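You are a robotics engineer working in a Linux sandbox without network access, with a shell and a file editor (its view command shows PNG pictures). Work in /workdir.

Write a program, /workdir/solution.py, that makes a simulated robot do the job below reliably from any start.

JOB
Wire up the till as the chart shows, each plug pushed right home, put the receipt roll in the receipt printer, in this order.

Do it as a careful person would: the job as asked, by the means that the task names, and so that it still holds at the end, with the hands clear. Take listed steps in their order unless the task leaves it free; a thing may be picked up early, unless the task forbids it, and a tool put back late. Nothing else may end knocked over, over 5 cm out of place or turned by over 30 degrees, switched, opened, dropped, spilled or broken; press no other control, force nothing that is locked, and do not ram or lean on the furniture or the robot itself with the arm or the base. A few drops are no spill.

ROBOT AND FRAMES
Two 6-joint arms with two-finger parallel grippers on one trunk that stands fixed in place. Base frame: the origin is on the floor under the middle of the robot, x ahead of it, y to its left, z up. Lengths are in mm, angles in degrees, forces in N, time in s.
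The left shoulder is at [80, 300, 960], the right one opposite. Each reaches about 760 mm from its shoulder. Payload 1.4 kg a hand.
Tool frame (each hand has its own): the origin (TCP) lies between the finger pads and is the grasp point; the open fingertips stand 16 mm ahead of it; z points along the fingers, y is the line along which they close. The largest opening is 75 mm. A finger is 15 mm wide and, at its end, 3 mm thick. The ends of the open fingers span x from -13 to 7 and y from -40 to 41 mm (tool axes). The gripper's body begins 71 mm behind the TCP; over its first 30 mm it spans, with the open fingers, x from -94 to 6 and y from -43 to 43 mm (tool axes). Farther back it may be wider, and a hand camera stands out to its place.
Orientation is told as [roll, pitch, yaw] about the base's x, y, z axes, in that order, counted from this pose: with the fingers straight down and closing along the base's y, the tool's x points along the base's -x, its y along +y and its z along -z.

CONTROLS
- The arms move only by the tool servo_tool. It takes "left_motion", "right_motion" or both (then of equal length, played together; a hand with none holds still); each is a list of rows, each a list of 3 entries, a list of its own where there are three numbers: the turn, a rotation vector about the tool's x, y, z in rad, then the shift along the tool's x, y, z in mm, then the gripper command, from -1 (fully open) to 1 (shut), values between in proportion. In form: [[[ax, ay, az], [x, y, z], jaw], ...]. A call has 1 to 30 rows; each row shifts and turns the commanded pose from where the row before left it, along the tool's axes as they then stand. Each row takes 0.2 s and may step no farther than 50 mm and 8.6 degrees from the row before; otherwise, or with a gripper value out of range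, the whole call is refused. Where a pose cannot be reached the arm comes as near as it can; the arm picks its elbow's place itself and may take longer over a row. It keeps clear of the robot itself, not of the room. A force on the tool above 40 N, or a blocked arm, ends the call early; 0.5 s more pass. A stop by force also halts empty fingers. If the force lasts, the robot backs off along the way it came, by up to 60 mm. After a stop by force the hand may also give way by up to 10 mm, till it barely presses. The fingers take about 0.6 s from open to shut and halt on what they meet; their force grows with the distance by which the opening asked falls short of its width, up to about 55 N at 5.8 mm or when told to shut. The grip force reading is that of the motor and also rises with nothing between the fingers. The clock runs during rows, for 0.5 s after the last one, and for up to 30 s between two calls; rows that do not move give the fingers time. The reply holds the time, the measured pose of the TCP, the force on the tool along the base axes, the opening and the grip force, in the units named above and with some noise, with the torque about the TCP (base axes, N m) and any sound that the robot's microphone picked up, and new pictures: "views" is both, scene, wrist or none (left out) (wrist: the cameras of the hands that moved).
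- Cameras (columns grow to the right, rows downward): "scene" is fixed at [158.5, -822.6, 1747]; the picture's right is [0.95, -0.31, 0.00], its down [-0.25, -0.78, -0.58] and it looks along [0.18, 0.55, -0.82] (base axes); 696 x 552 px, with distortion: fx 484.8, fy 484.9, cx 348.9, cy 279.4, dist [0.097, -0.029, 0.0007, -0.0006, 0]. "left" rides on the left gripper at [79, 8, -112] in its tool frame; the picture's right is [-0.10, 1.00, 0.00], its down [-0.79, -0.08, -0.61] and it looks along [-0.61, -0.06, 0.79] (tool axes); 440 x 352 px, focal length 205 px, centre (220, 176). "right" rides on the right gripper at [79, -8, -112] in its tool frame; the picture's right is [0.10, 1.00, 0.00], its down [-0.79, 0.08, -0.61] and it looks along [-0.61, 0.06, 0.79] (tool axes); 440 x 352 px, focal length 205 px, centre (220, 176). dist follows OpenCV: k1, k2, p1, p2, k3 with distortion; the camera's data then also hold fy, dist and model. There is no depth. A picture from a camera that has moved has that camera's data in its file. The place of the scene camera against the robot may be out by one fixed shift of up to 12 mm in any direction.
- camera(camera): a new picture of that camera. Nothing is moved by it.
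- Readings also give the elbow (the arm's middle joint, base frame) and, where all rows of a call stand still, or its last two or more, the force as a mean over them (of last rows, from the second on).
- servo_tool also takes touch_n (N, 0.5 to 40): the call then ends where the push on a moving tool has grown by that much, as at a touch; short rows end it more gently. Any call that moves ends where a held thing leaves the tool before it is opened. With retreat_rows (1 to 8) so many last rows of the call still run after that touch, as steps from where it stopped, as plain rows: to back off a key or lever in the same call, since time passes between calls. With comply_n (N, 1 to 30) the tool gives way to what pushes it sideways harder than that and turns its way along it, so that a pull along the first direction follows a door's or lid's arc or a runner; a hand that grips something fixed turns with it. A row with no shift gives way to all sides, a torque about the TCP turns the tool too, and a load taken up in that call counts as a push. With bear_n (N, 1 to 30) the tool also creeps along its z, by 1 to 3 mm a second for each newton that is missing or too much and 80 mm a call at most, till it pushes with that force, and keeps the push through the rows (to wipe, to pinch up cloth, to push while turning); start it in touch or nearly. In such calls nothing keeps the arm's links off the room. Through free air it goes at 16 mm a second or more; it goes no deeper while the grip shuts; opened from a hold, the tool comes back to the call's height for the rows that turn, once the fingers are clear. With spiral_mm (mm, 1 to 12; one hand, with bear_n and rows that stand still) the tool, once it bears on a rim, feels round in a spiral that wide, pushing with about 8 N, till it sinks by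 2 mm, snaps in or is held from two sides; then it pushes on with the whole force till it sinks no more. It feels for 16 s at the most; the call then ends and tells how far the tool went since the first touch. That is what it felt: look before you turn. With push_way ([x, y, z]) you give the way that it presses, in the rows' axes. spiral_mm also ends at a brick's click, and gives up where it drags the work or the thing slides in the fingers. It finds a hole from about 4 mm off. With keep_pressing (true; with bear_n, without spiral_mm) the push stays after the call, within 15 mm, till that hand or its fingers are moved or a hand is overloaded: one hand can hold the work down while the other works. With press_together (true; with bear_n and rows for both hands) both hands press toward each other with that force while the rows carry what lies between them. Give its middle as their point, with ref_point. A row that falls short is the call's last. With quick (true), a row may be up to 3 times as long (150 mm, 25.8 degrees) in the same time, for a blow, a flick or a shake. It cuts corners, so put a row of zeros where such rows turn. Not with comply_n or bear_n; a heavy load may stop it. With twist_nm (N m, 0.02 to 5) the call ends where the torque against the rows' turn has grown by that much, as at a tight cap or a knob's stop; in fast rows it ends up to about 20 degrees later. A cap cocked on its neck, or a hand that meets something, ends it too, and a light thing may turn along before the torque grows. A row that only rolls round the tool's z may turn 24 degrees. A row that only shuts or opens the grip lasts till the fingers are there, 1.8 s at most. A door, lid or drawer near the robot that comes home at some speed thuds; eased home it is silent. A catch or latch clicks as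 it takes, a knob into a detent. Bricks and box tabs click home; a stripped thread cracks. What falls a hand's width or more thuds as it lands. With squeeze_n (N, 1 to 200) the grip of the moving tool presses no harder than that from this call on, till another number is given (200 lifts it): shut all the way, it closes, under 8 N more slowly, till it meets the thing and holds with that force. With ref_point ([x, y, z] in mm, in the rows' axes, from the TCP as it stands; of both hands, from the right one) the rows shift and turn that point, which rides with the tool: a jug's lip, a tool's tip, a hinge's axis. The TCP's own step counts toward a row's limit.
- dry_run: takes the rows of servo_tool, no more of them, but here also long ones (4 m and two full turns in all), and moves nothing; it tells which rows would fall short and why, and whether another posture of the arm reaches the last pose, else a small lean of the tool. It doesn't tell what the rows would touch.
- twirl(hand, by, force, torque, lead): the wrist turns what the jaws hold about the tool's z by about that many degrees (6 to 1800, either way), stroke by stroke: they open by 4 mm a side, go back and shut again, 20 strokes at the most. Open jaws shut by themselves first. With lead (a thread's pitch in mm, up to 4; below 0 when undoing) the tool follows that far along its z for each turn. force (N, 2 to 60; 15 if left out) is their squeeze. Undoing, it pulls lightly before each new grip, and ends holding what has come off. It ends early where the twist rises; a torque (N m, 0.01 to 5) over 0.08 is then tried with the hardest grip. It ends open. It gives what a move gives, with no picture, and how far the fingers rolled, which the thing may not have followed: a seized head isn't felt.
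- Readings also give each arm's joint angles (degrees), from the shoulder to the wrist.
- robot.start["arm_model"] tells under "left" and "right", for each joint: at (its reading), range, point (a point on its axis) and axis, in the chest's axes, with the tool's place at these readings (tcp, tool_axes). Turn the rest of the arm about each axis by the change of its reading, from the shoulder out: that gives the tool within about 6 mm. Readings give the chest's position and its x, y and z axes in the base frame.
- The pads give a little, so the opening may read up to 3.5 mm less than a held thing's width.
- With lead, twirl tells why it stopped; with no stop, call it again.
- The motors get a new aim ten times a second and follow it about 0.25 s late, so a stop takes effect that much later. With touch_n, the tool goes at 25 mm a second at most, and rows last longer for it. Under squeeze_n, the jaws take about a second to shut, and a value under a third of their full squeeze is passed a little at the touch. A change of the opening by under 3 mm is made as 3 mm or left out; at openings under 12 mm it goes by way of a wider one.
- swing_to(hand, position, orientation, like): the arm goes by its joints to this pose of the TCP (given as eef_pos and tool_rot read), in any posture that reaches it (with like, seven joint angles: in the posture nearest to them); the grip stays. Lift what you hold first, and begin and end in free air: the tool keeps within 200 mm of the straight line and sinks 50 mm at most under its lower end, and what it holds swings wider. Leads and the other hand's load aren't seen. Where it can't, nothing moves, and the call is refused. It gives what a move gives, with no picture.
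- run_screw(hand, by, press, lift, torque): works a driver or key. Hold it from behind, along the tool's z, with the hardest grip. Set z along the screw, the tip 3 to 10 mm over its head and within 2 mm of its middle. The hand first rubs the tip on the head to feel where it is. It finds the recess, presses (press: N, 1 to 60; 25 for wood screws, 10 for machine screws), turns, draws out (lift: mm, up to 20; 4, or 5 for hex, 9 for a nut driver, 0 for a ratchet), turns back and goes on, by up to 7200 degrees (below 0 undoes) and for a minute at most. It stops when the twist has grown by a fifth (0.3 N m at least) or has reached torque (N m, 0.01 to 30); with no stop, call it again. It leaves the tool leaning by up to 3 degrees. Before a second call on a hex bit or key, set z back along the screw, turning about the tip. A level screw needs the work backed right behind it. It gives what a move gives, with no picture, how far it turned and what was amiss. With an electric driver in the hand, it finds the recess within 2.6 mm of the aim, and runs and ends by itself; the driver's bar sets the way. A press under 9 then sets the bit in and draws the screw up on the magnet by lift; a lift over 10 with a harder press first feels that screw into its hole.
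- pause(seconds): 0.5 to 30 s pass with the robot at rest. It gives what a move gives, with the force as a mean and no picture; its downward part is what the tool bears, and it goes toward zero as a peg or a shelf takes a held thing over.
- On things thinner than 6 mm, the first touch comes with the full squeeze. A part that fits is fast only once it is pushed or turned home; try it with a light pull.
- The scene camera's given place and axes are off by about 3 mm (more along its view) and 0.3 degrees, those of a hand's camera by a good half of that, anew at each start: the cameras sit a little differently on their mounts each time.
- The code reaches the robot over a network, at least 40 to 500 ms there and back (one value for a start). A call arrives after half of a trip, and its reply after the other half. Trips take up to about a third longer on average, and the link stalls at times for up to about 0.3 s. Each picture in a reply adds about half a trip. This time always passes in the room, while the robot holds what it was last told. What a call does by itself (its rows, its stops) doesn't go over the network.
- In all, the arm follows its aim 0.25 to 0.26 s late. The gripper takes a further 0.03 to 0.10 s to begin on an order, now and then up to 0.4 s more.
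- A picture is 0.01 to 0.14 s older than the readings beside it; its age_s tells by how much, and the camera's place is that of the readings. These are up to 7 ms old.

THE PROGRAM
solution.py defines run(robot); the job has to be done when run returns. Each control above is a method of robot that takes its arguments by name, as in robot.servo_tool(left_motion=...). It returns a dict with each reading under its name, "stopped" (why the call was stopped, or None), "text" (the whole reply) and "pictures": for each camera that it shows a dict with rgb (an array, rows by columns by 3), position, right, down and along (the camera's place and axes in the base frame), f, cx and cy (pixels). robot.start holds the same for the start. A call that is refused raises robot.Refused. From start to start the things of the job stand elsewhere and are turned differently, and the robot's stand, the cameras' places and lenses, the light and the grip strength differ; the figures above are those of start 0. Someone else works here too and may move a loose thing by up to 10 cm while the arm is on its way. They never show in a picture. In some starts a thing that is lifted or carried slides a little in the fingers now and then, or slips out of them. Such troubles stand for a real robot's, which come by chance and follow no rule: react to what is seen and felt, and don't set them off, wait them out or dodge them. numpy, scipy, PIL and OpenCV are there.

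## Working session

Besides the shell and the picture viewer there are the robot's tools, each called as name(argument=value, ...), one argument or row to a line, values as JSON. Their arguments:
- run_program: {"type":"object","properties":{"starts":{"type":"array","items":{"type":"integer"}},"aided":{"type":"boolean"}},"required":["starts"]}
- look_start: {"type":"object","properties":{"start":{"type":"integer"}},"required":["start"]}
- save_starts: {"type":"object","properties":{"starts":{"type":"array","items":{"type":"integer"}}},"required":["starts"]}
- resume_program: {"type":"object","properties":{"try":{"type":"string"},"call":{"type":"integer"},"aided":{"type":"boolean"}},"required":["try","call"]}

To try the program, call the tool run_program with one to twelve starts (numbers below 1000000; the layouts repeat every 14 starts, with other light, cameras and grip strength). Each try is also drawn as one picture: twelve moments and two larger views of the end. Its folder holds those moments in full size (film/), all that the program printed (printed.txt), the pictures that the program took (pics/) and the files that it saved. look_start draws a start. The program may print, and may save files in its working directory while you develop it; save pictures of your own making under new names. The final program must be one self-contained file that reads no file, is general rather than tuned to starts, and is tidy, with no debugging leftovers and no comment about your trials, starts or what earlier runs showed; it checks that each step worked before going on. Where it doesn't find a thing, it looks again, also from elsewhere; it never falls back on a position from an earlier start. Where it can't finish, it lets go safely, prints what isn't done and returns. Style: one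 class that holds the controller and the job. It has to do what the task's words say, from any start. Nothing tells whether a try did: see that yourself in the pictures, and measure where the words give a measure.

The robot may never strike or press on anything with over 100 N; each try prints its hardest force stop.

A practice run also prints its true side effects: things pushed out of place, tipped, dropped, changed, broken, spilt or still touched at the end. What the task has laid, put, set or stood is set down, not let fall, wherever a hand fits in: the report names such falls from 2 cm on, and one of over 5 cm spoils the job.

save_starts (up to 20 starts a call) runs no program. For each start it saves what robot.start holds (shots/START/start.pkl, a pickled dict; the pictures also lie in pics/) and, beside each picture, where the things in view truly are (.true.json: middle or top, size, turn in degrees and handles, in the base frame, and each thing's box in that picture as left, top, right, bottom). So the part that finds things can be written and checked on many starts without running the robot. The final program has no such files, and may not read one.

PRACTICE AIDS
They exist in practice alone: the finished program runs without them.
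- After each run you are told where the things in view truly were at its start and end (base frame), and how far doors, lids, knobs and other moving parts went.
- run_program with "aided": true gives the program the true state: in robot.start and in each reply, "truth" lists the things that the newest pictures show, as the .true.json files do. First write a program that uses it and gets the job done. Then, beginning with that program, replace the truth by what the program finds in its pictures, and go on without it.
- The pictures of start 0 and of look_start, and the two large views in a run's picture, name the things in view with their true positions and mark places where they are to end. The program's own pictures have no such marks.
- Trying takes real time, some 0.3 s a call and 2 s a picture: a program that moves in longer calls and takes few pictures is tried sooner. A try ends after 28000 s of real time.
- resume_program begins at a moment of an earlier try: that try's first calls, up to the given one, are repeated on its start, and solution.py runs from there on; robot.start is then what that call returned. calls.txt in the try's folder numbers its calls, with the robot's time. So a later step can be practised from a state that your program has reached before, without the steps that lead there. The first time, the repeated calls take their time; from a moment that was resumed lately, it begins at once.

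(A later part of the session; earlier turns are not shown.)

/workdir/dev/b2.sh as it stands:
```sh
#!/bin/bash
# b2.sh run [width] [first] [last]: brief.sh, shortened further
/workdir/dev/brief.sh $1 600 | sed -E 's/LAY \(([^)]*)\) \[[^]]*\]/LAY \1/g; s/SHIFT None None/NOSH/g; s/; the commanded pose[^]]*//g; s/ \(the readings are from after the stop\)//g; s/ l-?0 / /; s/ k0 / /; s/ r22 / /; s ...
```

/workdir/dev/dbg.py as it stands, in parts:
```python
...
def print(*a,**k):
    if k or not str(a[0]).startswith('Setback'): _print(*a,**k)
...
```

run_program(
  starts=[290,291,292,293,294,295,296,297,298,299,300,301],
)

```text
start 290: the program ran to its end; ended at 1015 s after 368 calls; force stops 0; side effects: none; picture: runs/054_start290/film.png
truly, at the start (base frame, mm): white lead middle [354.0, 120.0, 743.0]; white plug middle [343.0, -53.0, 746.0], turned 177.0 degrees; white plug middle [364.0, 293.0, 746.0], turned -3.0 degrees; yellow lead middle [448.0, 162.0, 743.0]; yellow plug middle [486.0, -9.0, 747.0], turned -168.0 degrees; yellow plug middle [411.0, 333.0, 747.0], turned 12.0 degrees; red lead middle [515.0, -411.0, 743.0]; red plug middle [487.0, -238.0, 747.0], turned 9.0 degrees; red plug middle [544.0, -584.0, 747.0], turned -171.0 degrees; green lead middle [355.0, -384.0, 743.0]; green plug middle [369.0, -211.0, 745.0], turned -5.0 degrees; green plug middle [340.0, -557.0, 745.0], turned 175.0 degrees; blue lead middle [448.0, -309.0, 743.0]; blue plug middle [486.0, -140.0, 745.0], turned -12.0 degrees; blue plug middle [411.0, -478.0, 745.0], turned 168.0 degrees; receipt roll middle [500.0, 275.0, 769.0], turned 0.0 degrees
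truly, at the end (base frame, mm): white lead middle [462.0, 68.0, 797.0]; white plug middle [529.0, -50.0, 843.0], turned -90.0 degrees; white plug middle [529.0, 185.0, 770.0], turned -89.0 degrees; yellow lead middle [449.0, -6.0, 790.0]; yellow plug middle [531.0, -100.0, 843.0], turned -90.0 degrees; yellow plug middle [531.0, 80.0, 780.0], turned -90.0 degrees; red lead middle [437.0, -178.0, 793.0]; red plug middle [531.0, -210.0, 780.0], turned -90.0 degrees; red plug middle [531.0, -150.0, 843.0], turned -90.0 degrees; green lead middle [448.0, -266.0, 788.0]; green plug middle [528.0, -200.0, 843.0], turned -90.0 degrees; green plug middle [529.0, -355.0, 780.0], turned -90.0 degrees; blue lead middle [463.0, -348.0, 788.0]; blue plug middle [529.0, -250.0, 843.0], turned -90.0 degrees; blue plug middle [529.0, -465.0, 780.0], turned -90.0 degrees; receipt roll middle [599.0, 80.0, 804.0], turned 0.0 degrees
The till is wired up and the roll is in the printer.

start 291: the program ran to its end; ended at 1122 s after 375 calls; force stops 0; side effects: none; picture: runs/054_start291/film.png
truly, at the start (base frame, mm): white lead middle [312.0, 176.0, 743.0]; white plug middle [326.0, 349.0, 746.0], turned -5.0 degrees; yellow lead middle [388.0, 175.0, 743.0]; yellow plug middle [407.0, 0.0, 747.0], turned -174.0 degrees; yellow plug middle [369.0, 349.0, 747.0], turned 6.0 degrees; red lead middle [438.0, -216.0, 743.0]; red plug middle [454.0, -41.0, 747.0], turned -5.0 degrees; red plug middle [422.0, -391.0, 747.0], turned 175.0 degrees; green lead middle [300.0, -246.0, 743.0]; green plug middle [307.0, -73.0, 745.0], turned -2.0 degrees; green plug middle [293.0, -420.0, 745.0], turned 178.0 degrees; blue lead middle [485.0, -363.0,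 743.0]; blue plug middle [451.0, -194.0, 745.0], turned 11.0 degrees; blue plug middle [516.0, -535.0, 745.0], turned -169.0 degrees; receipt roll middle [450.0, 375.0, 769.0], turned 0.0 degrees; wiring chart middle [809.0, 327.0, 873.0], turned -95.0 degrees
truly, at the end (base frame, mm): white lead middle [413.0, 169.0, 799.0]; white plug middle [478.0, 50.0, 844.0], turned -90.0 degrees; white plug middle [479.0, 285.0, 770.0], turned -89.0 degrees; yellow lead middle [414.0, 98.0, 813.0]; yellow plug middle [480.0, 180.0, 780.0], turned -90.0 degrees; red lead middle [388.0, -72.0, 791.0]; red plug middle [481.0, -110.0, 780.0], turned -90.0 degrees; green lead middle [398.0, -165.0, 786.0]; green plug middle [479.0, -100.0, 843.0], turned -90.0 degrees; green plug middle [478.0, -255.0, 780.0], turned -90.0 degrees; blue lead middle [407.0, -255.0, 802.0]; blue plug middle [479.0, -150.0, 843.0], turned -90.0 degrees; blue plug middle [478.0, -365.0, 780.0], turned -90.0 degrees; receipt roll middle [554.0, 178.0, 804.0], turned 0.0 degrees; receipt printer top [550.0, 180.0, 780.0], turned -90.0 degrees
The till is wired up and the roll is in the printer.

start 292: the program ran to its end; ended at 921 s after 346 calls; force stops 0; side effects: none; picture: runs/054_start292/film.png
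truly, at the start (base frame, mm): white lead middle [329.0, 200.0, 743.0]; white plug middle [340.0, 26.0, 746.0], turned -176.0 degrees; white plug middle [318.0, 373.0, 746.0], turned 4.0 degrees; yellow lead middle [440.0, 90.0, 743.0]; yellow plug middle [465.0, -84.0, 747.0], turned -172.0 degrees; yellow plug middle [416.0, 264.0, 747.0], turned 8.0 degrees; red lead middle [378.0, -210.0, 744.0]; red plug middle [402.0, -35.0, 747.0], turned -6.0 degrees; red plug middle [356.0, -385.0, 747.0], turned 176.0 degrees; green lead middle [432.0, -371.0, 744.0]; green plug middle [467.0, -200.0, 745.0], turned -2.0 degrees; green plug middle [375.0, -535.0, 745.0], turned 164.0 degrees; blue lead middle [406.0, -269.0, 743.0]; blue plug middle [365.0, -108.0, 745.0], turned 2.0 degrees; blue plug middle [448.0, -428.0, 745.0], turned -178.0 degrees; receipt roll middle [450.0, 375.0, 769.0], turned 0.0 degrees
truly, at the end (base frame, mm): white lead middle [413.0, 168.0, 795.0]; white plug middle [479.0, 50.0, 843.0], turned -90.0 degrees; white plug middle [479.0, 285.0, 770.0], turned -90.0 degrees; yellow lead middle [397.0, 96.0, 794.0]; yellow plug middle [480.0, 0.0, 843.0], turned -91.0 degrees; yellow plug middle [481.0, 180.0, 780.0], turned -90.0 degrees; red lead middle [388.0, -71.0, 791.0]; red plug middle [481.0, -50.0, 843.0], turned -90.0 degrees; red plug middle [481.0, -110.0, 780.0], turned -90.0 degrees; green lead middle [397.0, -167.0, 787.0]; green plug middle [479.0, -100.0, 843.0], turned -90.0 degrees; green plug middle [478.0, -255.0, 780.0], turned -90.0 degrees; blue lead middle [413.0, -248.0, 788.0]; blue plug middle [478.0, -150.0, 843.0], turned -90.0 degrees; blue plug middle [479.0, -365.0, 780.0], turned -90.0 degrees; receipt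 roll middle [550.0, 179.0, 804.0], turned 0.0 degrees
The till is wired up and the roll is in the printer.

start 293: the program ran to its end; ended at 960 s after 354 calls; force stops 0; side effects: none; picture: runs/054_start293/film.png
truly, at the start (base frame, mm): white lead middle [317.0, 158.0, 743.0]; white plug middle [302.0, -15.0, 746.0], turned 175.0 degrees; white plug middle [332.0, 331.0, 746.0], turned -5.0 degrees; yellow lead middle [469.0, -22.0, 743.0]; yellow plug middle [468.0, -197.0, 747.0], turned 180.0 degrees; yellow plug middle [470.0, 154.0, 747.0], turned 0.0 degrees; red lead middle [463.0, -409.0, 743.0]; red plug middle [432.0, -237.0, 747.0], turned 10.0 degrees; red plug middle [494.0, -582.0, 747.0], turned -170.0 degrees; green lead middle [329.0, -297.0, 743.0]; green plug middle [313.0, -124.0, 745.0], turned 5.0 degrees; green plug middle [344.0, -469.0, 745.0], turned -175.0 degrees; blue lead middle [368.0, -380.0, 743.0]; blue plug middle [368.0, -207.0, 745.0], turned 0.0 degrees; blue plug middle [368.0, -553.0, 745.0], turned 180.0 degrees; receipt roll middle [450.0, 275.0, 769.0], turned 0.0 degrees
truly, at the end (base frame, mm): white lead middle [412.0, 68.0, 796.0]; white plug middle [479.0, -50.0, 843.0], turned -90.0 degrees; white plug middle [479.0, 185.0, 770.0], turned -90.0 degrees; yellow lead middle [398.0, -5.0, 792.0]; yellow plug middle [481.0, -100.0, 843.0], turned -90.0 degrees; yellow plug middle [480.0, 80.0, 780.0], turned -90.0 degrees; red lead middle [389.0, -173.0, 791.0]; red plug middle [481.0, -210.0, 780.0], turned -90.0 degrees; red plug middle [480.0, -150.0, 843.0], turned -90.0 degrees; green lead middle [397.0, -267.0, 787.0]; green plug middle [478.0, -200.0, 843.0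], turned -90.0 degrees; green plug middle [478.0, -355.0, 780.0], turned -90.0 degrees; blue lead middle [413.0, -348.0, 788.0]; blue plug middle [478.0, -250.0, 843.0], turned -90.0 degrees; blue plug middle [478.0, -465.0, 780.0], turned -90.0 degrees; receipt roll middle [550.0, 79.0, 804.0], turned -1.0 degrees
The till is wired up and the roll is in the printer.

start 294: the program ran to its end; ended at 1008 s after 377 calls; force stops 0; side effects: none; picture: runs/054_start294/film.png
truly, at the start (base frame, mm): white lead middle [470.0, 142.0, 744.0]; white plug middle [459.0, -31.0, 746.0], turned 177.0 degrees; white plug middle [472.0, 316.0, 747.0], turned 1.0 degrees; yellow lead middle [490.0, 69.0, 745.0]; yellow plug middle [512.0, -102.0, 747.0], turned -178.0 degrees; yellow plug middle [442.0, 237.0, 748.0], turned 21.0 degrees; red lead middle [463.0, -346.0, 743.0]; red plug middle [449.0, -171.0, 747.0], turned 4.0 degrees; red plug middle [476.0, -521.0, 747.0], turned -176.0 degrees; green lead middle [369.0, -476.0, 743.0]; green plug middle [369.0, -302.0, 745.0], turned 0.0 degrees; green plug middle [369.0, -649.0, 745.0], turned 180.0 degrees; blue lead middle [521.0, -382.0, 743.0]; blue plug middle [521.0, -208.0, 745.0], turned 0.0 degrees; blue plug middle [521.0, -555.0, 745.0], turned 180.0 degrees; receipt roll middle [500.0, 225.0, 769.0], turned 0.0 degrees
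truly, at the end (base frame, mm): white lead middle [463.0, 18.0, 798.0]; white plug middle [529.0, -100.0, 843.0], turned -89.0 degrees; white plug middle [529.0, 135.0, 770.0], turned -90.0 degrees; yellow lead middle [447.0, -54.0, 796.0]; yellow plug middle [530.0, 30.0, 780.0], turned -90.0 degrees; yellow plug middle [531.0, -150.0, 843.0], turned -90.0 degrees; red lead middle [437.0, -225.0, 791.0]; red plug middle [531.0, -200.0, 843.0], turned -90.0 degrees; red plug middle [531.0, -260.0, 780.0], turned -90.0 degrees; green lead middle [449.0, -314.0, 785.0]; green plug middle [528.0, -250.0, 843.0], turned -90.0 degrees; blue lead middle [464.0, -397.0, 787.0]; blue plug middle [528.0, -300.0, 843.0], turned -90.0 degrees; blue plug middle [528.0, -515.0, 780.0], turned -90.0 degrees; receipt roll middle [604.0, 32.0, 804.0], turned -1.0 degrees; receipt printer top [600.0, 30.0, 780.0], turned -90.0 degrees
The till is wired up and the roll is in the printer.

start 295: the program ran to its end; ended at 969 s after 353 calls; force stops 0; side effects: none; picture: runs/054_start295/film.png
truly, at the start (base frame, mm): white lead middle [345.0, 136.0, 743.0]; white plug middle [312.0, -35.0, 746.0], turned 169.0 degrees; white plug middle [377.0, 306.0, 746.0], turned -11.0 degrees; yellow lead middle [419.0, 135.0, 744.0]; yellow plug middle [408.0, -43.0, 747.0], turned 173.0 degrees; yellow plug middle [450.0, 305.0, 747.0], turned -7.0 degrees; red lead middle [416.0, -395.0, 743.0]; red plug middle [417.0, -226.0, 747.0], turned -11.0 degrees; red plug middle [426.0, -567.0, 747.0], turned 177.0 degrees; green lead middle [305.0, -370.0, 743.0]; green plug middle [303.0, -197.0, 745.0], turned 1.0 degrees; green plug middle [307.0, -544.0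, 745.0], turned -179.0 degrees; blue lead middle [450.0, -496.0, 745.0]; blue plug middle [438.0, -330.0, 746.0], turned -8.0 degrees; blue plug middle [454.0, -661.0, 745.0], turned 167.0 degrees; receipt roll middle [450.0, 225.0, 769.0], turned 0.0 degrees
truly, at the end (base frame, mm): white lead middle [413.0, 18.0, 798.0]; white plug middle [479.0, -100.0, 843.0], turned -90.0 degrees; white plug middle [479.0, 135.0, 770.0], turned -90.0 degrees; yellow lead middle [396.0, -53.0, 796.0]; yellow plug middle [480.0, 30.0, 780.0], turned -90.0 degrees; yellow plug middle [480.0, -150.0, 843.0], turned -90.0 degrees; red lead middle [388.0, -221.0, 792.0]; red plug middle [481.0, -200.0, 843.0], turned -90.0 degrees; red plug middle [480.0, -260.0, 780.0], turned -90.0 degrees; green lead middle [399.0, -314.0, 786.0]; green plug middle [479.0, -250.0, 843.0], turned -90.0 degrees; green plug middle [478.0, -405.0, 780.0], turned -90.0 degrees; blue lead middle [413.0, -398.0, 789.0]; blue plug middle [479.0, -300.0, 843.0], turned -90.0 degrees; blue plug middle [478.0, -515.0, 780.0], turned -90.0 degrees; receipt roll middle [552.0, 29.0, 804.0], turned 0.0 degrees
The till is wired up and the roll is in the printer.

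start 296: the program ran to its end; ended at 910 s after 336 calls; force stops 0; side effects: none; picture: runs/054_start296/film.png
truly, at the start (base frame, mm): white lead middle [327.0, 206.0, 743.0]; white plug middle [347.0, 33.0, 746.0], turned -173.0 degrees; white plug middle [307.0, 378.0, 746.0], turned 7.0 degrees; yellow lead middle [419.0, 111.0, 743.0]; yellow plug middle [445.0, -62.0, 747.0], turned -171.0 degrees; yellow plug middle [393.0, 285.0, 747.0], turned 8.0 degrees; red lead middle [469.0, -342.0, 743.0]; red plug middle [459.0, -167.0, 747.0], turned 3.0 degrees; red plug middle [479.0, -517.0, 747.0], turned -177.0 degrees; green lead middle [313.0, -277.0, 743.0]; green plug middle [310.0, -103.0, 745.0], turned 1.0 degrees; green plug middle [316.0, -450.0, 745.0], turned -179.0 degrees; blue lead middle [415.0, -340.0, 743.0]; blue plug middle [393.0, -168.0, 745.0], turned 7.0 degrees; blue plug middle [437.0, -512.0, 745.0], turned -173.0 degrees; receipt roll middle [450.0, 325.0, 769.0], turned 0.0 degrees
truly, at the end (base frame, mm): white lead middle [413.0, 118.0, 797.0]; white plug middle [479.0, 0.0, 843.0], turned -90.0 degrees; white plug middle [479.0, 235.0, 770.0], turned -90.0 degrees; yellow lead middle [397.0, 46.0, 795.0]; yellow plug middle [481.0, 130.0, 780.0], turned -90.0 degrees; red lead middle [389.0, -117.0, 794.0]; red plug middle [481.0, -160.0, 780.0], turned -90.0 degrees; green lead middle [396.0, -219.0, 788.0]; green plug middle [479.0, -150.0, 843.0], turned -90.0 degrees; green plug middle [478.0, -305.0, 780.0], turned -90.0 degrees; blue lead middle [413.0, -299.0, 788.0]; blue plug middle [479.0, -200.0, 843.0], turned -90.0 degrees; blue plug middle [478.0, -415.0, 780.0], turned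 -90.0 degrees; receipt roll middle [550.0, 129.0, 804.0], turned 0.0 degrees; receipt printer top [550.0, 130.0, 780.0], turned -90.0 degrees
The till is wired up and the roll is in the printer.

start 297: the program ran to its end; ended at 1571 s after 562 calls; force stops 0; side effects: none; picture: runs/054_start297/film.png
truly, at the start (base frame, mm): white lead middle [395.0, 59.0, 743.0]; white plug middle [404.0, -112.0, 746.0], turned 177.0 degrees; white plug middle [395.0, 229.0, 747.0], turned -9.0 degrees; yellow lead middle [382.0, 196.0, 743.0]; yellow plug middle [390.0, 20.0, 748.0], turned -179.0 degrees; yellow plug middle [357.0, 371.0, 747.0], turned 10.0 degrees; red lead middle [443.0, -370.0, 743.0]; red plug middle [447.0, -195.0, 747.0], turned -1.0 degrees; red plug middle [439.0, -546.0, 747.0], turned 179.0 degrees; green lead middle [310.0, -366.0, 743.0]; green plug middle [325.0, -194.0, 745.0], turned -5.0 degrees; green plug middle [294.0, -539.0, 745.0], turned 175.0 degrees; blue lead middle [350.0, -282.0, 743.0]; blue plug middle [320.0, -110.0, 745.0], turned 5.0 degrees; blue plug middle [350.0, -455.0, 745.0], turned -175.0 degrees; receipt roll middle [450.0, 325.0, 769.0], turned 0.0 degrees
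truly, at the end (base frame, mm): white lead middle [413.0, 113.0, 805.0]; white plug middle [479.0, 235.0, 770.0], turned 91.0 degrees; white plug middle [479.0, 0.0, 843.0], turned 90.0 degrees; yellow lead middle [423.0, 53.0, 786.0]; yellow plug middle [481.0, 130.0, 780.0], turned -90.0 degrees; yellow plug middle [481.0, -50.0, 843.0], turned -90.0 degrees; red lead middle [389.0, -121.0, 792.0]; red plug middle [481.0, -160.0, 780.0], turned -90.0 degrees; green lead middle [398.0, -216.0, 787.0]; green plug middle [478.0, -305.0, 780.0], turned -91.0 degrees; blue lead middle [407.0, -302.0, 793.0]; blue plug middle [479.0, -200.0, 843.0], turned -90.0 degrees; blue plug middle [479.0, -415.0, 780.0], turned -90.0 degrees; receipt roll middle [551.0, 130.0, 804.0], turned 0.0 degrees; receipt printer top [550.0, 130.0, 780.0], turned -90.0 degrees
The till is wired up and the roll is in the printer.

start 298: the program ran to its end; ended at 1146 s after 356 calls; force stops 0; side effects: none; picture: runs/054_start298/film.png
truly, at the start (base frame, mm): white lead middle [378.0, 143.0, 743.0]; white plug middle [376.0, -31.0, 746.0], turned 179.0 degrees; white plug middle [380.0, 317.0, 746.0], turned -1.0 degrees; yellow lead middle [530.0, 190.0, 743.0]; yellow plug middle [511.0, 13.0, 747.0], turned 178.0 degrees; yellow plug middle [523.0, 363.0, 747.0], turned -2.0 degrees; red lead middle [495.0, -411.0, 743.0]; red plug middle [512.0, -237.0, 747.0], turned -6.0 degrees; red plug middle [478.0, -586.0, 747.0], turned 174.0 degrees; green lead middle [358.0, -284.0, 743.0]; green plug middle [352.0, -110.0, 745.0], turned 2.0 degrees; green plug middle [364.0, -457.0, 745.0], turned -178.0 degrees; blue lead middle [435.0, -314.0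, 743.0]; blue plug middle [440.0, -140.0, 745.0], turned -2.0 degrees; blue plug middle [430.0, -487.0, 745.0], turned 178.0 degrees; receipt roll middle [500.0, 275.0, 769.0], turned 0.0 degrees
truly, at the end (base frame, mm): white lead middle [462.0, 68.0, 798.0]; white plug middle [529.0, -50.0, 843.0], turned -91.0 degrees; white plug middle [529.0, 185.0, 770.0], turned -89.0 degrees; yellow lead middle [487.0, -22.0, 826.0]; yellow plug middle [530.0, -100.0, 843.0], turned -91.0 degrees; yellow plug middle [530.0, 80.0, 780.0], turned -89.0 degrees; red lead middle [436.0, -180.0, 793.0]; red plug middle [531.0, -150.0, 843.0], turned -90.0 degrees; red plug middle [531.0, -210.0, 780.0], turned -90.0 degrees; green lead middle [447.0, -266.0, 787.0]; green plug middle [529.0, -200.0, 843.0], turned -90.0 degrees; green plug middle [528.0, -355.0, 780.0], turned -90.0 degrees; blue lead middle [464.0, -347.0, 788.0]; blue plug middle [528.0, -250.0, 843.0], turned -90.0 degrees; blue plug middle [529.0, -465.0, 780.0], turned -90.0 degrees; receipt roll middle [599.0, 81.0, 804.0], turned 0.0 degrees
The till is wired up and the roll is in the printer.

start 299: the program ran to its end; ended at 1019 s after 324 calls; force stops 0; side effects: none; picture: runs/054_start299/film.png
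truly, at the start (base frame, mm): white lead middle [315.0, 7.0, 743.0]; white plug middle [318.0, -167.0, 746.0], turned -179.0 degrees; white plug middle [311.0, 181.0, 746.0], turned 1.0 degrees; yellow lead middle [408.0, 86.0, 743.0]; yellow plug middle [438.0, -87.0, 747.0], turned -170.0 degrees; yellow plug middle [379.0, 259.0, 747.0], turned 10.0 degrees; red lead middle [429.0, -407.0, 744.0]; red plug middle [400.0, -234.0, 747.0], turned 9.0 degrees; red plug middle [454.0, -580.0, 747.0], turned -174.0 degrees; green lead middle [309.0, -409.0, 743.0]; green plug middle [296.0, -236.0, 745.0], turned 4.0 degrees; green plug middle [322.0, -582.0, 745.0], turned -176.0 degrees; blue lead middle [433.0, -424.0, 743.0]; blue plug middle [464.0, -253.0, 745.0], turned -10.0 degrees; blue plug middle [401.0, -594.0, 745.0], turned 169.0 degrees; receipt roll middle [450.0, 225.0, 769.0], turned 0.0 degrees
truly, at the end (base frame, mm): white lead middle [410.0, 16.0, 797.0]; white plug middle [478.0, -100.0, 843.0], turned -90.0 degrees; white plug middle [477.0, 134.0, 770.0], turned -87.0 degrees; yellow lead middle [397.0, -54.0, 795.0]; yellow plug middle [480.0, 30.0, 780.0], turned -90.0 degrees; yellow plug middle [481.0, -150.0, 843.0], turned -90.0 degrees; red lead middle [387.0, -221.0, 792.0]; red plug middle [481.0, -200.0, 843.0], turned -90.0 degrees; red plug middle [481.0, -260.0, 780.0], turned -90.0 degrees; green lead middle [398.0, -315.0, 787.0]; green plug middle [479.0, -250.0, 843.0], turned -90.0 degrees; green plug middle [478.0, -405.0, 780.0], turned -90.0 degrees; blue lead middle [413.0, -398.0, 788.0]; blue plug middle [479.0, -300.0, 843.0], turned -90.0 degrees; blue plug middle [478.0, -515.0, 780.0], turned -90.0 degrees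; receipt roll middle [549.0, 33.0, 804.0], turned -1.0 degrees
The till is wired up and the roll is in the printer.

start 300: the program ran to its end; ended at 1056 s after 397 calls; force stops 0; side effects: none; picture: runs/054_start300/film.png
truly, at the start (base frame, mm): white lead middle [414.0, 64.0, 743.0]; white plug middle [434.0, -109.0, 746.0], turned -173.0 degrees; white plug middle [394.0, 236.0, 746.0], turned 7.0 degrees; yellow lead middle [457.0, -13.0, 743.0]; yellow plug middle [456.0, -188.0, 747.0], turned 180.0 degrees; yellow plug middle [459.0, 163.0, 747.0], turned -1.0 degrees; red lead middle [425.0, -375.0, 743.0]; red plug middle [406.0, -202.0, 747.0], turned 5.0 degrees; red plug middle [444.0, -548.0, 747.0], turned -175.0 degrees; green lead middle [350.0, -300.0, 743.0]; green plug middle [353.0, -127.0, 745.0], turned -1.0 degrees; green plug middle [347.0, -474.0, 745.0], turned 179.0 degrees; blue lead middle [416.0, -447.0, 744.0]; blue plug middle [447.0, -276.0, 746.0], turned -12.0 degrees; blue plug middle [403.0, -620.0, 745.0], turned 180.0 degrees; receipt roll middle [450.0, 275.0, 769.0], turned 0.0 degrees
truly, at the end (base frame, mm): white lead middle [412.0, 69.0, 798.0]; white plug middle [479.0, -50.0, 843.0], turned -90.0 degrees; white plug middle [479.0, 185.0, 770.0], turned -90.0 degrees; yellow lead middle [397.0, -9.0, 790.0]; yellow plug middle [481.0, -100.0, 843.0], turned -90.0 degrees; yellow plug middle [480.0, 80.0, 780.0], turned -89.0 degrees; red lead middle [388.0, -174.0, 793.0]; red plug middle [481.0, -210.0, 780.0], turned -90.0 degrees; red plug middle [481.0, -150.0, 843.0], turned -90.0 degrees; green lead middle [399.0, -264.0, 786.0]; green plug middle [479.0, -200.0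, 843.0], turned -90.0 degrees; green plug middle [479.0, -355.0, 780.0], turned -90.0 degrees; blue lead middle [414.0, -347.0, 788.0]; blue plug middle [479.0, -250.0, 843.0], turned -90.0 degrees; blue plug middle [479.0, -465.0, 780.0], turned -90.0 degrees; receipt roll middle [551.0, 81.0, 804.0], turned 0.0 degrees
The till is wired up and the roll is in the printer.

start 301: the program ran to its end; ended at 963 s after 358 calls; force stops 0; side effects: none; picture: runs/054_start301/film.png
truly, at the start (base frame, mm): white lead middle [333.0, 107.0, 743.0]; white plug middle [322.0, -65.0, 746.0], turned -180.0 degrees; white plug middle [382.0, 268.0, 746.0], turned -26.0 degrees; yellow lead middle [372.0, 9.0, 743.0]; yellow plug middle [368.0, -165.0, 747.0], turned -180.0 degrees; yellow plug middle [397.0, 180.0, 747.0], turned -15.0 degrees; red lead middle [444.0, -424.0, 743.0]; red plug middle [428.0, -249.0, 747.0], turned 6.0 degrees; red plug middle [462.0, -598.0, 747.0], turned -174.0 degrees; green lead middle [303.0, -464.0, 743.0]; green plug middle [288.0, -291.0, 745.0], turned 5.0 degrees; green plug middle [318.0, -637.0, 745.0], turned -175.0 degrees; blue lead middle [330.0, -391.0, 743.0]; blue plug middle [301.0, -220.0, 745.0], turned 10.0 degrees; blue plug middle [358.0, -562.0, 745.0], turned -170.0 degrees; receipt roll middle [450.0, 225.0, 769.0], turned 0.0 degrees
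truly, at the end (base frame, mm): white lead middle [413.0, 18.0, 797.0]; white plug middle [479.0, -100.0, 843.0], turned -90.0 degrees; white plug middle [479.0, 135.0, 770.0], turned -90.0 degrees; yellow lead middle [399.0, -55.0, 791.0]; yellow plug middle [481.0, -150.0, 843.0], turned -90.0 degrees; yellow plug middle [481.0, 30.0, 780.0], turned -90.0 degrees; red lead middle [388.0, -219.0, 792.0]; red plug middle [481.0, -200.0, 843.0], turned -90.0 degrees; red plug middle [481.0, -260.0, 780.0], turned -90.0 degrees; green lead middle [398.0, -315.0, 786.0]; green plug middle [478.0, -250.0, 843.0], turned -90.0 degrees; green plug middle [478.0, -405.0, 780.0], turned -90.0 degrees; blue lead middle [413.0, -398.0, 789.0]; blue plug middle [479.0, -300.0, 843.0], turned -90.0 degrees; blue plug middle [479.0, -515.0, 780.0], turned -90.0 degrees; receipt roll middle [548.0, 32.0, 804.0], turned 0.0 degrees
The till is wired up and the roll is in the printer.
```

```bash
cd /workdir && cat dev/b3.sh; dev/b3.sh 054_start299 170 | head -120
```

```text
#!/bin/bash
# b3.sh run [width] [first] [last]: b2.sh without the clean steps
/workdir/dev/b2.sh $1 400 1 200 | grep -v -E "^ ?[0-9]+ [A-Za-z ]+: [lr] [a-z]+ \([^)]*\) +(\([^)]*\) )?w[0-9.]+ (LAY [^A-Z]*)?(<posture> )?HOME$" | sed -E 's/ : ([lr]) (yellow|white|red|green|blue)/ \1/; s/power supply/psu/; s/card reader/cr/; s/SHIFT /SH/g; s/ [5-9]\//\//g; s/the fingers //; s/\) 0( |$)/)\1/g; s/(NOSH )+/NOSH /g' | cut -c1-${2:-130} | sed -n "${3:-1},${4:-25}p"
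 304 roll (-46 322 32/-1) w57.0 323 BAY ok 0.77
 324 END 1018.80 real 668 cpu 57 {}
```

```bash
cd /workdir && dev/b3.sh 054_start297 170 | head -150
```

```text
 76 psu l (-126 45/64) (t35 k-12 s-7) w11.8 LAY -162 -1/-70 <pop', 'blocked> SB stopped (blocked] OUT !! reseat OUT
 110 printer l (-19 130 40/0)  SB has moved !! reseat OUT
 118 printer l (-19 -50 103/0)  SB is not where it was
 124 printer l (-173 130/-83) (t43 r12 s-3) w15.1 LAY -110 -134/-70 HOME NOSH
 155 PRINTER l (-16 130 40/0)  w15.1 <pop'> LAY -110 -134/-70 HOME
 190 PRINTER l (-62 17/-51) (t43 s-7) SB otherface NOSH
 201 PRINTER l (-16 130 40/0)  w15.0 <pop'> LAY -110 -134/-70 HOME SH(-70 42/-94)
 235 PRINTER r (-83 42/-94) (t20 k180 r12 s0 u7.7) w15.0
 306 POWER l (-167 23/-66)  w12.0 HOME SH(-70 -226/89)
 334 drawer r (-47 -196/89) (t35 l-18 s0) w16.7
 451 scanner r (-144 -457/-84) (t48.5 k12 s-3) w16.0 LAY -135 -666/-70 M HOME
 540 roll (-46 326 31/0) w56.8 561 BAY ok 0.95
 562 END 1571.00 real 1080 cpu 123 {'printer': 2, 'PRINTER': 5, 'psu': 1, 'yellow': 2}
```

View /workdir/runs/054_start299/film.png

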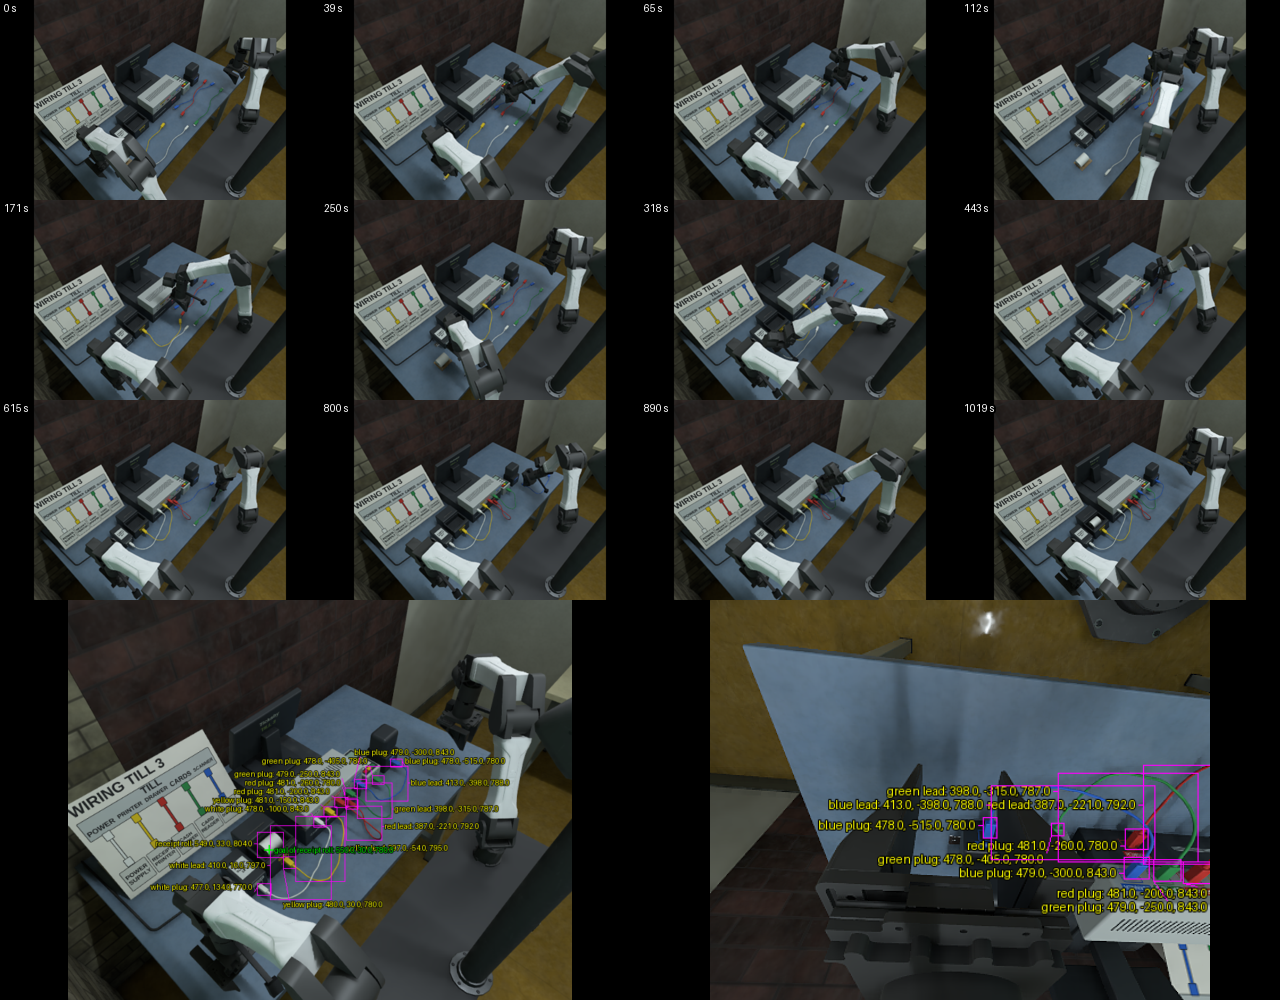

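```bash
cd /workdir && grep -n -i -E "gap|firm|psu|power supply" runs/054_start299/dbg.txt | cut -c1-220 | head -60; cat dev/gaps.py | head -40; grep -n "SNUG\|HOLDING\|ASKEW" src/*.py
```

```text
44:  76 WORK power supply : r white (-182 282 6 / 91) (t43 l0 k-12 r22 s-3 u0)
57: 106 HOME power supply
168: 285   out power supply 0.14 0.97
import sys; sys.path.insert(0,'/workdir/dev')
from common import *
from main import *
def fitgap(v,kind,socket):
    home, doubt = seated(socket), spread(2.5, 0.7, 0.5, 1, 1.5, 1.5)
    fit = best_fit(fit_outline(v, shifted(home, [-out, 0, 0]), kind, doubt, (4, 2.5, 1.5)) for out in (0, 4, 8))
    return fit.share,difference(fit.pose,home)
def mk(k,p):
    v=make_view(p); v.pose=k['pose']; v.table=k['table']; v.free[GRIPPER_ROW:]=0
    for finger in finger_corners(k['width']): cover(v.free, project(v, finger, k['nominal']), 5)
    return v
if __name__=='__main__':
  run,socket=sys.argv[1],sys.argv[2]
  for n,(k,p) in sorted(views(run).items()):
    for kind,pose,s in k['plugs']:
        if s==socket:
            v=mk(k,p); d=np.linalg.norm(v.pose[:3,3]-pose[:3,3])
            if d<260:
                sh,e=fitgap(v,kind,socket)
                if sh>.6: print(n,k['arm'][0],'marks',k['marks'],'d %.0f share %.2f'%(d,sh),e.round(1))
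src/e_core.py:20:SNUG, HOLDING, ASKEW = 0.8, 1.7, 3.5
src/f_job.py:571:                if outs[-1] < SNUG or len(outs) == 3:
src/f_job.py:593:            plug.home = plug.gap < HOLDING or not (pops or ASKEW < plug.gap < np.inf)
src/f_job.py:745:            proud = [plug for plug in self.plugs if plug.home and SNUG < plug.gap < np.inf and plug.nudges < 2]
```

```bash
cd /workdir && grep -n "def gap_of" -A32 src/*.py | cut -d- -f3- | head -60; cat dev/dbg.py | head -90
```

```text
src/d_plugs.py:225:def gap_of(view, plug):
    """How far a plug stands out of its socket in a view; infinite if it is not seen there."""
    home, doubt = seated(plug.socket), spread(2.5, 0.7, 0.5, 1, 1.5, 1.5)
    fit = best_fit(fit_outline(view, shifted(home, [-out, 0, 0]), plug.kind, doubt, (4, 2.5, 1.5))
                   for out in (0, 4, 8))
    return home[0, 3] - fit.pose[0, 3] if fit.share > 0.4 else np.inf



# ======================================================== development only
import pickle as _pk, time as _time, traceback as _tb
np.set_printoptions(precision=1,suppress=True,linewidth=220)
_LOG=[]; _F=open('dbg.txt','a',buffering=1); _N=[0]
def _s(a):
    if isinstance(a,(float,np.floating)): return '%.2f'%a
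    if isinstance(a,np.ndarray): return '['+' '.join('%.1f'%x for x in a.ravel())+']'
    return str(a)
def say(*a): print('%4d'%_N[0],*map(_s,a),file=_F)
class Rec:
    def __init__(s,robot): s._r=robot; s.start=robot.start; s.Refused=robot.Refused; _LOG.append(('start',{},robot.start))
    def __getattr__(s,n):
        def f(**k):
            r=getattr(s._r,n)(**k); _N[0]+=1; _LOG.append((n,k,{a:b for a,b in r.items() if a!='pictures'}))
            extra=[l for l in r['text'].split('\n') if not l.startswith(('left_','right_','chest','time','stops so far','picture','{','left joints','right joints','head'))]
            if extra and n!='camera': say('!!',extra)
            return r
        return f
def pose6(T): return np.r_[T[:3,3],Rotation.from_matrix(T[:3,:3]).as_euler('xyz',degrees=True)].round(1)
def hand6(T): return pose6(T@frame(axes=FINGERS_DOWN))
def p3(T): return '(%.0f %.0f %.0f / %.0f)'%(*T[:3,3],heading(T))
def dump(): _pk.dump(_LOG,open('log.pkl','wb'))
def wrap(name,before=None,after=None):
    old=getattr(TillJob,name)
    def f(self,*a,**k):
        x=before(self,*a,**k) if before else None; r=old(self,*a,**k)
        if after: after(self,r,x,*a,**k)
        return r
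    setattr(TillJob,name,f)
def _after_look(self,v,before,arm,*a,**k):
    h=arm.held; v.hand=self.hand(arm); v.mount=inverse(v.hand)@v.pose
    say('  look',arm.name[0],'marks',v.marks,hand6(v.hand),'corr',difference(v.hand,before)[:3],*(('held',_best[0],pose6(frame(axes=hand_axes(0,47))@self.in_hand(arm))) if h else ()))
    _LOG.append(('view',dict(arm=arm.name,n=_N[0],pose=v.pose,hand=v.hand,mount=v.mount,marks=v.marks,joints=arm.joints,width=arm.width,travel=arm.travel,till=self.till,nominal=arm.mount,table=v.table,
        fix=(self.fixes[-1].pose,self.fixes[-1].noise) if v.marks else None,held=h and (h.kind,h.in_camera,h.gripped),plugs=[(p.kind,p.pose,p.socket) for p in self.plugs],roll=self.roll and self.roll.pose),self.reply))
wrap('look',lambda s,arm,*a,**k:s.hand(arm),_after_look)
wrap('drive',lambda s,arm,*a,**k:(arm.joints,arm.aim),lambda s,r,x,arm,aims,*a,**k:_LOG.append(('drive',dict(n=_N[0],arm=arm.name,q0=x[0],a0=x[1],q=arm.joints,a=arm.aim,rows=len(aims)),None)))
def p4(T): return p3(T)+('R%.0f'%roll_of(T) if abs(roll_of(T))>3 else '')+('P%.0f'%np.degrees(-T[2,0]) if abs(T[2,0])>.06 else '')
def g4(g): return '(t%g l%.0f k%g r%g s%g u%g)'%tuple(g)
wrap('note_table',None,lambda s,*a:say('  table',*['%s%s%.1f%s'%(p.kind[0],p4(p.pose),p.share,'' if p.fresh else '?') for p in s.plugs if not p.socket],'roll',s.roll and p3(s.roll.pose)))
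_cur=[None]
wrap('attempt',lambda s,name,*a:_cur.__setitem__(0,name))
wrap('plan_shift',None,lambda s,r,*a:say('SHIFT',r and p3(r[2]),r and r[3]))
wrap('laying_way',None,lambda s,r,x,arm,so,place:r and say('LAY',p3(place),pose6(r[2]@s.in_hand(arm)).round().astype(int).tolist()[2:]))
def _state(s): _pk.dump({k:v for k,v in vars(s).items() if k not in('robot','reply')},open('state_%d.pkl'%_N[0],'wb'))
wrap('recover',lambda s,why:(_state(s),say('SETBACK',_cur[0],':',why,[a.width for a in s.arms])))
wrap('pick',lambda s,arm,plug,grip,**k:say('WORK',_cur[0],':',arm.name[0],plug.kind,p4(plug.pose),g4(grip)),lambda s,r,x,arm,thing,grip,**k:say('  picked w',arm.width,'prior',pose6(frame(axes=hand_axes(0,47))@s.in_hand(arm))))
_sock=[None]
def _nose(s,arm): return s.nose(arm)-SOCKETS[_sock[0]][1]
wrap('push_home',lambda s,arm,socket,*a:(_sock.__setitem__(0,socket),say('  aligned',_nose(s,arm))),lambda s,r,x,arm,socket,*a:say('HOME' if r and [p for p in s.plugs if p.socket==socket and p.home] else 'STUCK MISSED' if r else 'MISSED',socket))
wrap('press',None,lambda s,r,x,arm,goal,force:say('  press',int(force[0]),_nose(s,arm)) if arm.held and _sock[0] else 0)
_fo=fit_outline; _best=[0]
def best_fit(fits):
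    r=max(fits,key=lambda f:f.share); _best[0]=r.share; return r
_gap=gap_of
def gap_of(view,plug):
    r=_gap(view,plug); say('  out',plug.socket,r,_best[0]); return r
def run(robot):
    j=TillJob(Rec(robot)); t=_time.time()
    try: (experiment if 'experiment' in globals() else TillJob.run)(j)
    except BaseException: say(_tb.format_exc()); raise
    finally: say('END',j.reply['time'],'real %.0f'%(_time.time()-t),'cpu %.0f'%_time.process_time(),{k:int(v) for k,v in j.setbacks.items() if v>=1}); dump()
wrap('check_bay',None,lambda s,r,x:say('BAY ok',_best[0]))
wrap('take_roll',lambda s:say('WORK roll',p3(s.roll.pose)),lambda s,r,x:say('  picked w',r.width))
_print=print
def print(*a,**k):
    if k or not str(a[0]).startswith('Setback'): _print(*a,**k)
wrap('rake',lambda s,plug:say('RAKE',p4(plug.pose)))
wrap('firm_up',lambda s,plug:(_sock.__setitem__(0,plug.socket),say('!! firm_up',plug.socket,plug.gap)))
wrap('reseat',lambda s,plug:say('!! reseat'))
```

```bash
cd /workdir/dev && OMP_NUM_THREADS=1 python gaps.py 054_start299 "power supply" | head -30; sed -n 160,215p ../runs/054_start299/dbg.txt | cut -c1-200
```

```text
285 l marks 2 d 234 share 0.97 [-0.1 -1.2  0.1  0.2  0.2  2. ]
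307 l marks 0 d 259 share 0.63 [-2.  -0.7  0.2  0.1  0.9  1.5]
310 l marks 1 d 217 share 0.86 [-1.  -1.2  0.8  0.1  1.4  2.6]
 276   aligned [1.5 0.9 0.0]
 277   press 8 [1.3 0.7 -0.4]
 278   press 15 [1.5 0.6 -0.6]
 279   press 21 [6.4 -0.4 0.7]
 280 !! ['heard: snap']
 280   press 25 [10.3 -0.7 0.3]
 282 HOME till SCANNER
 285   look l marks 2 [-76.2 236.2 114.0 -0.4 -24.9 0.6] corr [-0.5 0.8 0.6]
 285   out power supply 0.14 0.97
 287   look l marks 4 [-74.8 129.9 126.0 -0.3 -25.0 0.3] corr [0.2 0.4 0.2]
 287   out receipt printer -0.19 1.00
 290   look r marks 7 [-76.9 -1.6 189.9 -0.0 -24.9 0.1] corr [-0.3 -0.9 -0.3]
 290   out till POWER -0.64 0.97
 292   look r marks 8 [-75.7 -52.0 185.1 -0.2 -24.8 -0.0] corr [-0.6 0.3 -0.8]
 292   out till PRINTER -0.20 1.00
 294   look r marks 7 [-75.1 -101.2 187.4 -0.3 -24.7 0.1] corr [-0.2 0.2 -0.4]
 294   out till DRAWER -0.01 1.00
 296   look r marks 8 [-73.9 -149.9 187.4 -0.2 -24.9 -0.1] corr [-0.2 0.0 -0.3]
 296   out till CARDS 0.12 1.00
 298   look r marks 5 [-74.9 -157.3 126.5 -0.1 -25.2 0.9] corr [-0.1 2.2 0.6]
 298   out cash drawer 0.14 1.00
 300   look r marks 8 [-76.0 -201.1 185.6 0.1 -24.7 -0.2] corr [-0.2 -0.7 -0.6]
 300   out till SCANNER -0.15 0.98
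 302   look r marks 7 [-77.0 -305.7 123.6 0.0 -25.0 0.2] corr [-0.2 0.2 0.4]
 302   out card reader -0.06 1.00
 304   look r marks 4 [-76.3 -415.2 126.8 -0.0 -25.0 -0.2] corr [-0.1 0.4 -0.3]
 304   out scanner 0.12 0.90
 304 WORK roll (-46 322 32 / -1)
 307   look l marks 0 [-85.1 322.3 111.1 -0.1 -21.7 -0.0] corr [-0.1 -0.0 -0.1]
 310   look l marks 1 [-47.9 323.7 82.6 -0.5 -22.3 -0.1] corr [0.1 -2.0 0.6]
 313   picked w 57.00
 315   look l marks 0 [47.5 131.9 129.7 -0.1 -34.2 0.1] corr [0.0 -0.1 0.1] held 0.69 [8.1 0.3 -13.6 0.4 -25.2 -0.2]
 317   look l marks 0 [48.0 131.4 123.2 -0.1 -34.4 0.1] corr [-0.1 -0.0 -0.3] held 0.71 [8.1 0.3 -13.6 0.4 -25.2 -0.3]
 323   look l marks 2 [40.4 127.9 145.4 -0.5 -22.6 0.0] corr [-1.0 -2.5 0.9]
 323 BAY ok 0.77
 324 END 1018.80 real 668 cpu 57 {}
```

```bash
cd /workdir/dev && sed -n 44,62p ../runs/054_start299/dbg.txt | cut -c1-200; cat show.py | head -30; OMP_NUM_THREADS=1 python show.py 054_start299 285,310
```

```text
  76 WORK power supply : r white (-182 282 6 / 91) (t43 l0 k-12 r22 s-3 u0)
  80   look r marks 0 [-185.3 255.3 85.1 0.0 -43.0 78.5] corr [-0.1 -0.0 -0.2]
  84   look r marks 0 [-183.1 282.3 38.4 -0.0 -42.8 79.1] corr [-0.2 -0.0 -0.1]
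  87   picked w 12.00 prior [5.7 -0.0 -10.4 0.0 -3.5 0.0]
  87 LAY (-162 -1 6 / -70) [400, 0, -20, 45]
  92   look r marks 1 [-71.0 234.7 40.4 -0.9 -42.6 0.8] corr [-1.6 -2.4 -4.6] held 0.90 [5.2 1.0 -10.1 -0.1 -3.5 -0.2]
  95   look r marks 1 [-42.1 235.2 39.0 0.3 -43.5 0.3] corr [-1.2 1.3 -0.4] held 0.78 [5.1 1.1 -10.1 -0.1 -3.6 -0.2]
  97   look r marks 1 [-35.0 233.9 41.1 0.1 -43.2 0.5] corr [-0.2 0.2 -0.2] held 0.72 [5.1 1.2 -10.2 -0.0 -3.7 -0.3]
 101   aligned [6.9 -0.7 -0.1]
 102   press 8 [9.0 -0.8 -0.1]
 103   press 15 [11.6 -0.6 -0.0]
 104 !! ['heard: snap']
 104   press 21 [14.6 -0.7 -0.1]
 106 HOME power supply
 108   look r marks 5 [-177.9 1.1 160.2 -0.7 0.6 -0.1] corr [-0.2 0.4 -0.2]
 108   table b(-30 -154 5 / 79)1.0 g(-198 -139 5 / 95)0.9 w(-138 -23 6 / -73)0.9 r(-93 -141 7 / 100)0.8 r(-40 -480 7 / -82)0.7? b(-93 -496 5 / -102)0.7? g(-173 -483 5 / -85)0.7? roll (-46 322 32 / -1)
 108 WORK till POWER : r white (-138 -23 6 / -73) (t43 l0 k12 r22 s-3 u0)
 110   look r marks 1 [-150.2 1.5 82.6 -0.2 -42.6 -60.9] corr [0.3 0.6 -0.3]
 113   look r marks 1 [-143.8 -16.3 36.0 0.2 -42.8 -60.4] corr [-0.1 0.1 -0.2]
import sys; sys.path.insert(0,'/workdir/dev')
from common import *
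run=sys.argv[1]; ns=[int(a) for a in sys.argv[2].split(',')]
z=float(sys.argv[3]) if len(sys.argv)>3 else 1
box=tuple(int(a) for a in sys.argv[4].split(',')) if len(sys.argv)>4 else (0,0,440,352)
V=views(run); ks=sorted(V)
ims=[]
for n in ns:
    k=min(ks,key=lambda a:abs(a-n)); ims.append(crop(V[k][1]['rgb'],box,z,1.2,k))
save('show',grid(ims,max(1,int(1400//ims[0].shape[1]))if len(ims)>1 else 1))
```

View /workdir/pics/show.png

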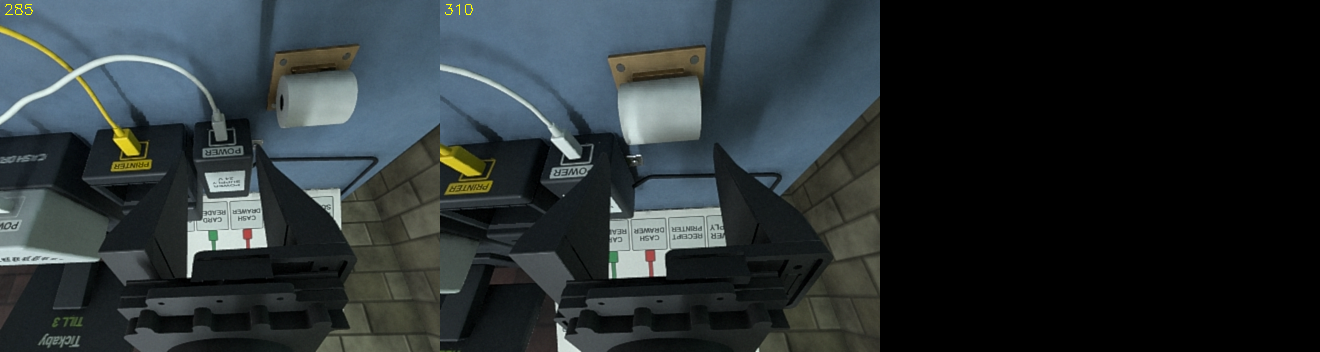

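```bash
cd /workdir && ls runs/054_start299 | head -20; grep -h "  out " runs/05[124]_start*/dbg.txt | awk '{n=$(NF-1); s=""; for(i=3;i<NF-1;i++) s=s" "$i; print s"|"n}' | python -c "
import sys,collections,numpy as np
d=collections.defaultdict(list)
for l in sys.stdin:
    s,n=l.strip().split('|'); d[s].append(float(n))
for s,v in d.items():
    v=np.array(v); f=v[np.isfinite(v)]; print(s,len(v),len(v)-len(f),np.percentile(f,[0,10,50,90,100]).round(2))
"; grep -l firm_up runs/054*/dbg.txt
```

```text
calls.txt
dbg.txt
film
film.png
log.pkl
pics
printed.txt
solution.py
power supply 42 0 [-0.98 -0.72 -0.32  1.9   3.34]
receipt printer 43 6 [-0.71 -0.41 -0.21  0.1   0.5 ]
till POWER 44 2 [-1.11 -0.74 -0.19  1.86  4.08]
till PRINTER 53 12 [-0.41 -0.35 -0.19  1.69  4.85]
till DRAWER 36 0 [-0.5  -0.33 -0.11  0.11  0.34]
till CARDS 36 0 [-0.11 -0.04  0.13  0.32  0.48]
cash drawer 39 0 [-0.42 -0.17  0.    0.67  3.9 ]
till SCANNER 36 0 [-0.41 -0.32 -0.09  0.27  0.82]
card reader 36 0 [-1.16 -0.29  0.02  0.34  0.58]
scanner 41 0 [-0.36 -0.12  0.51  1.32  1.6 ]
```

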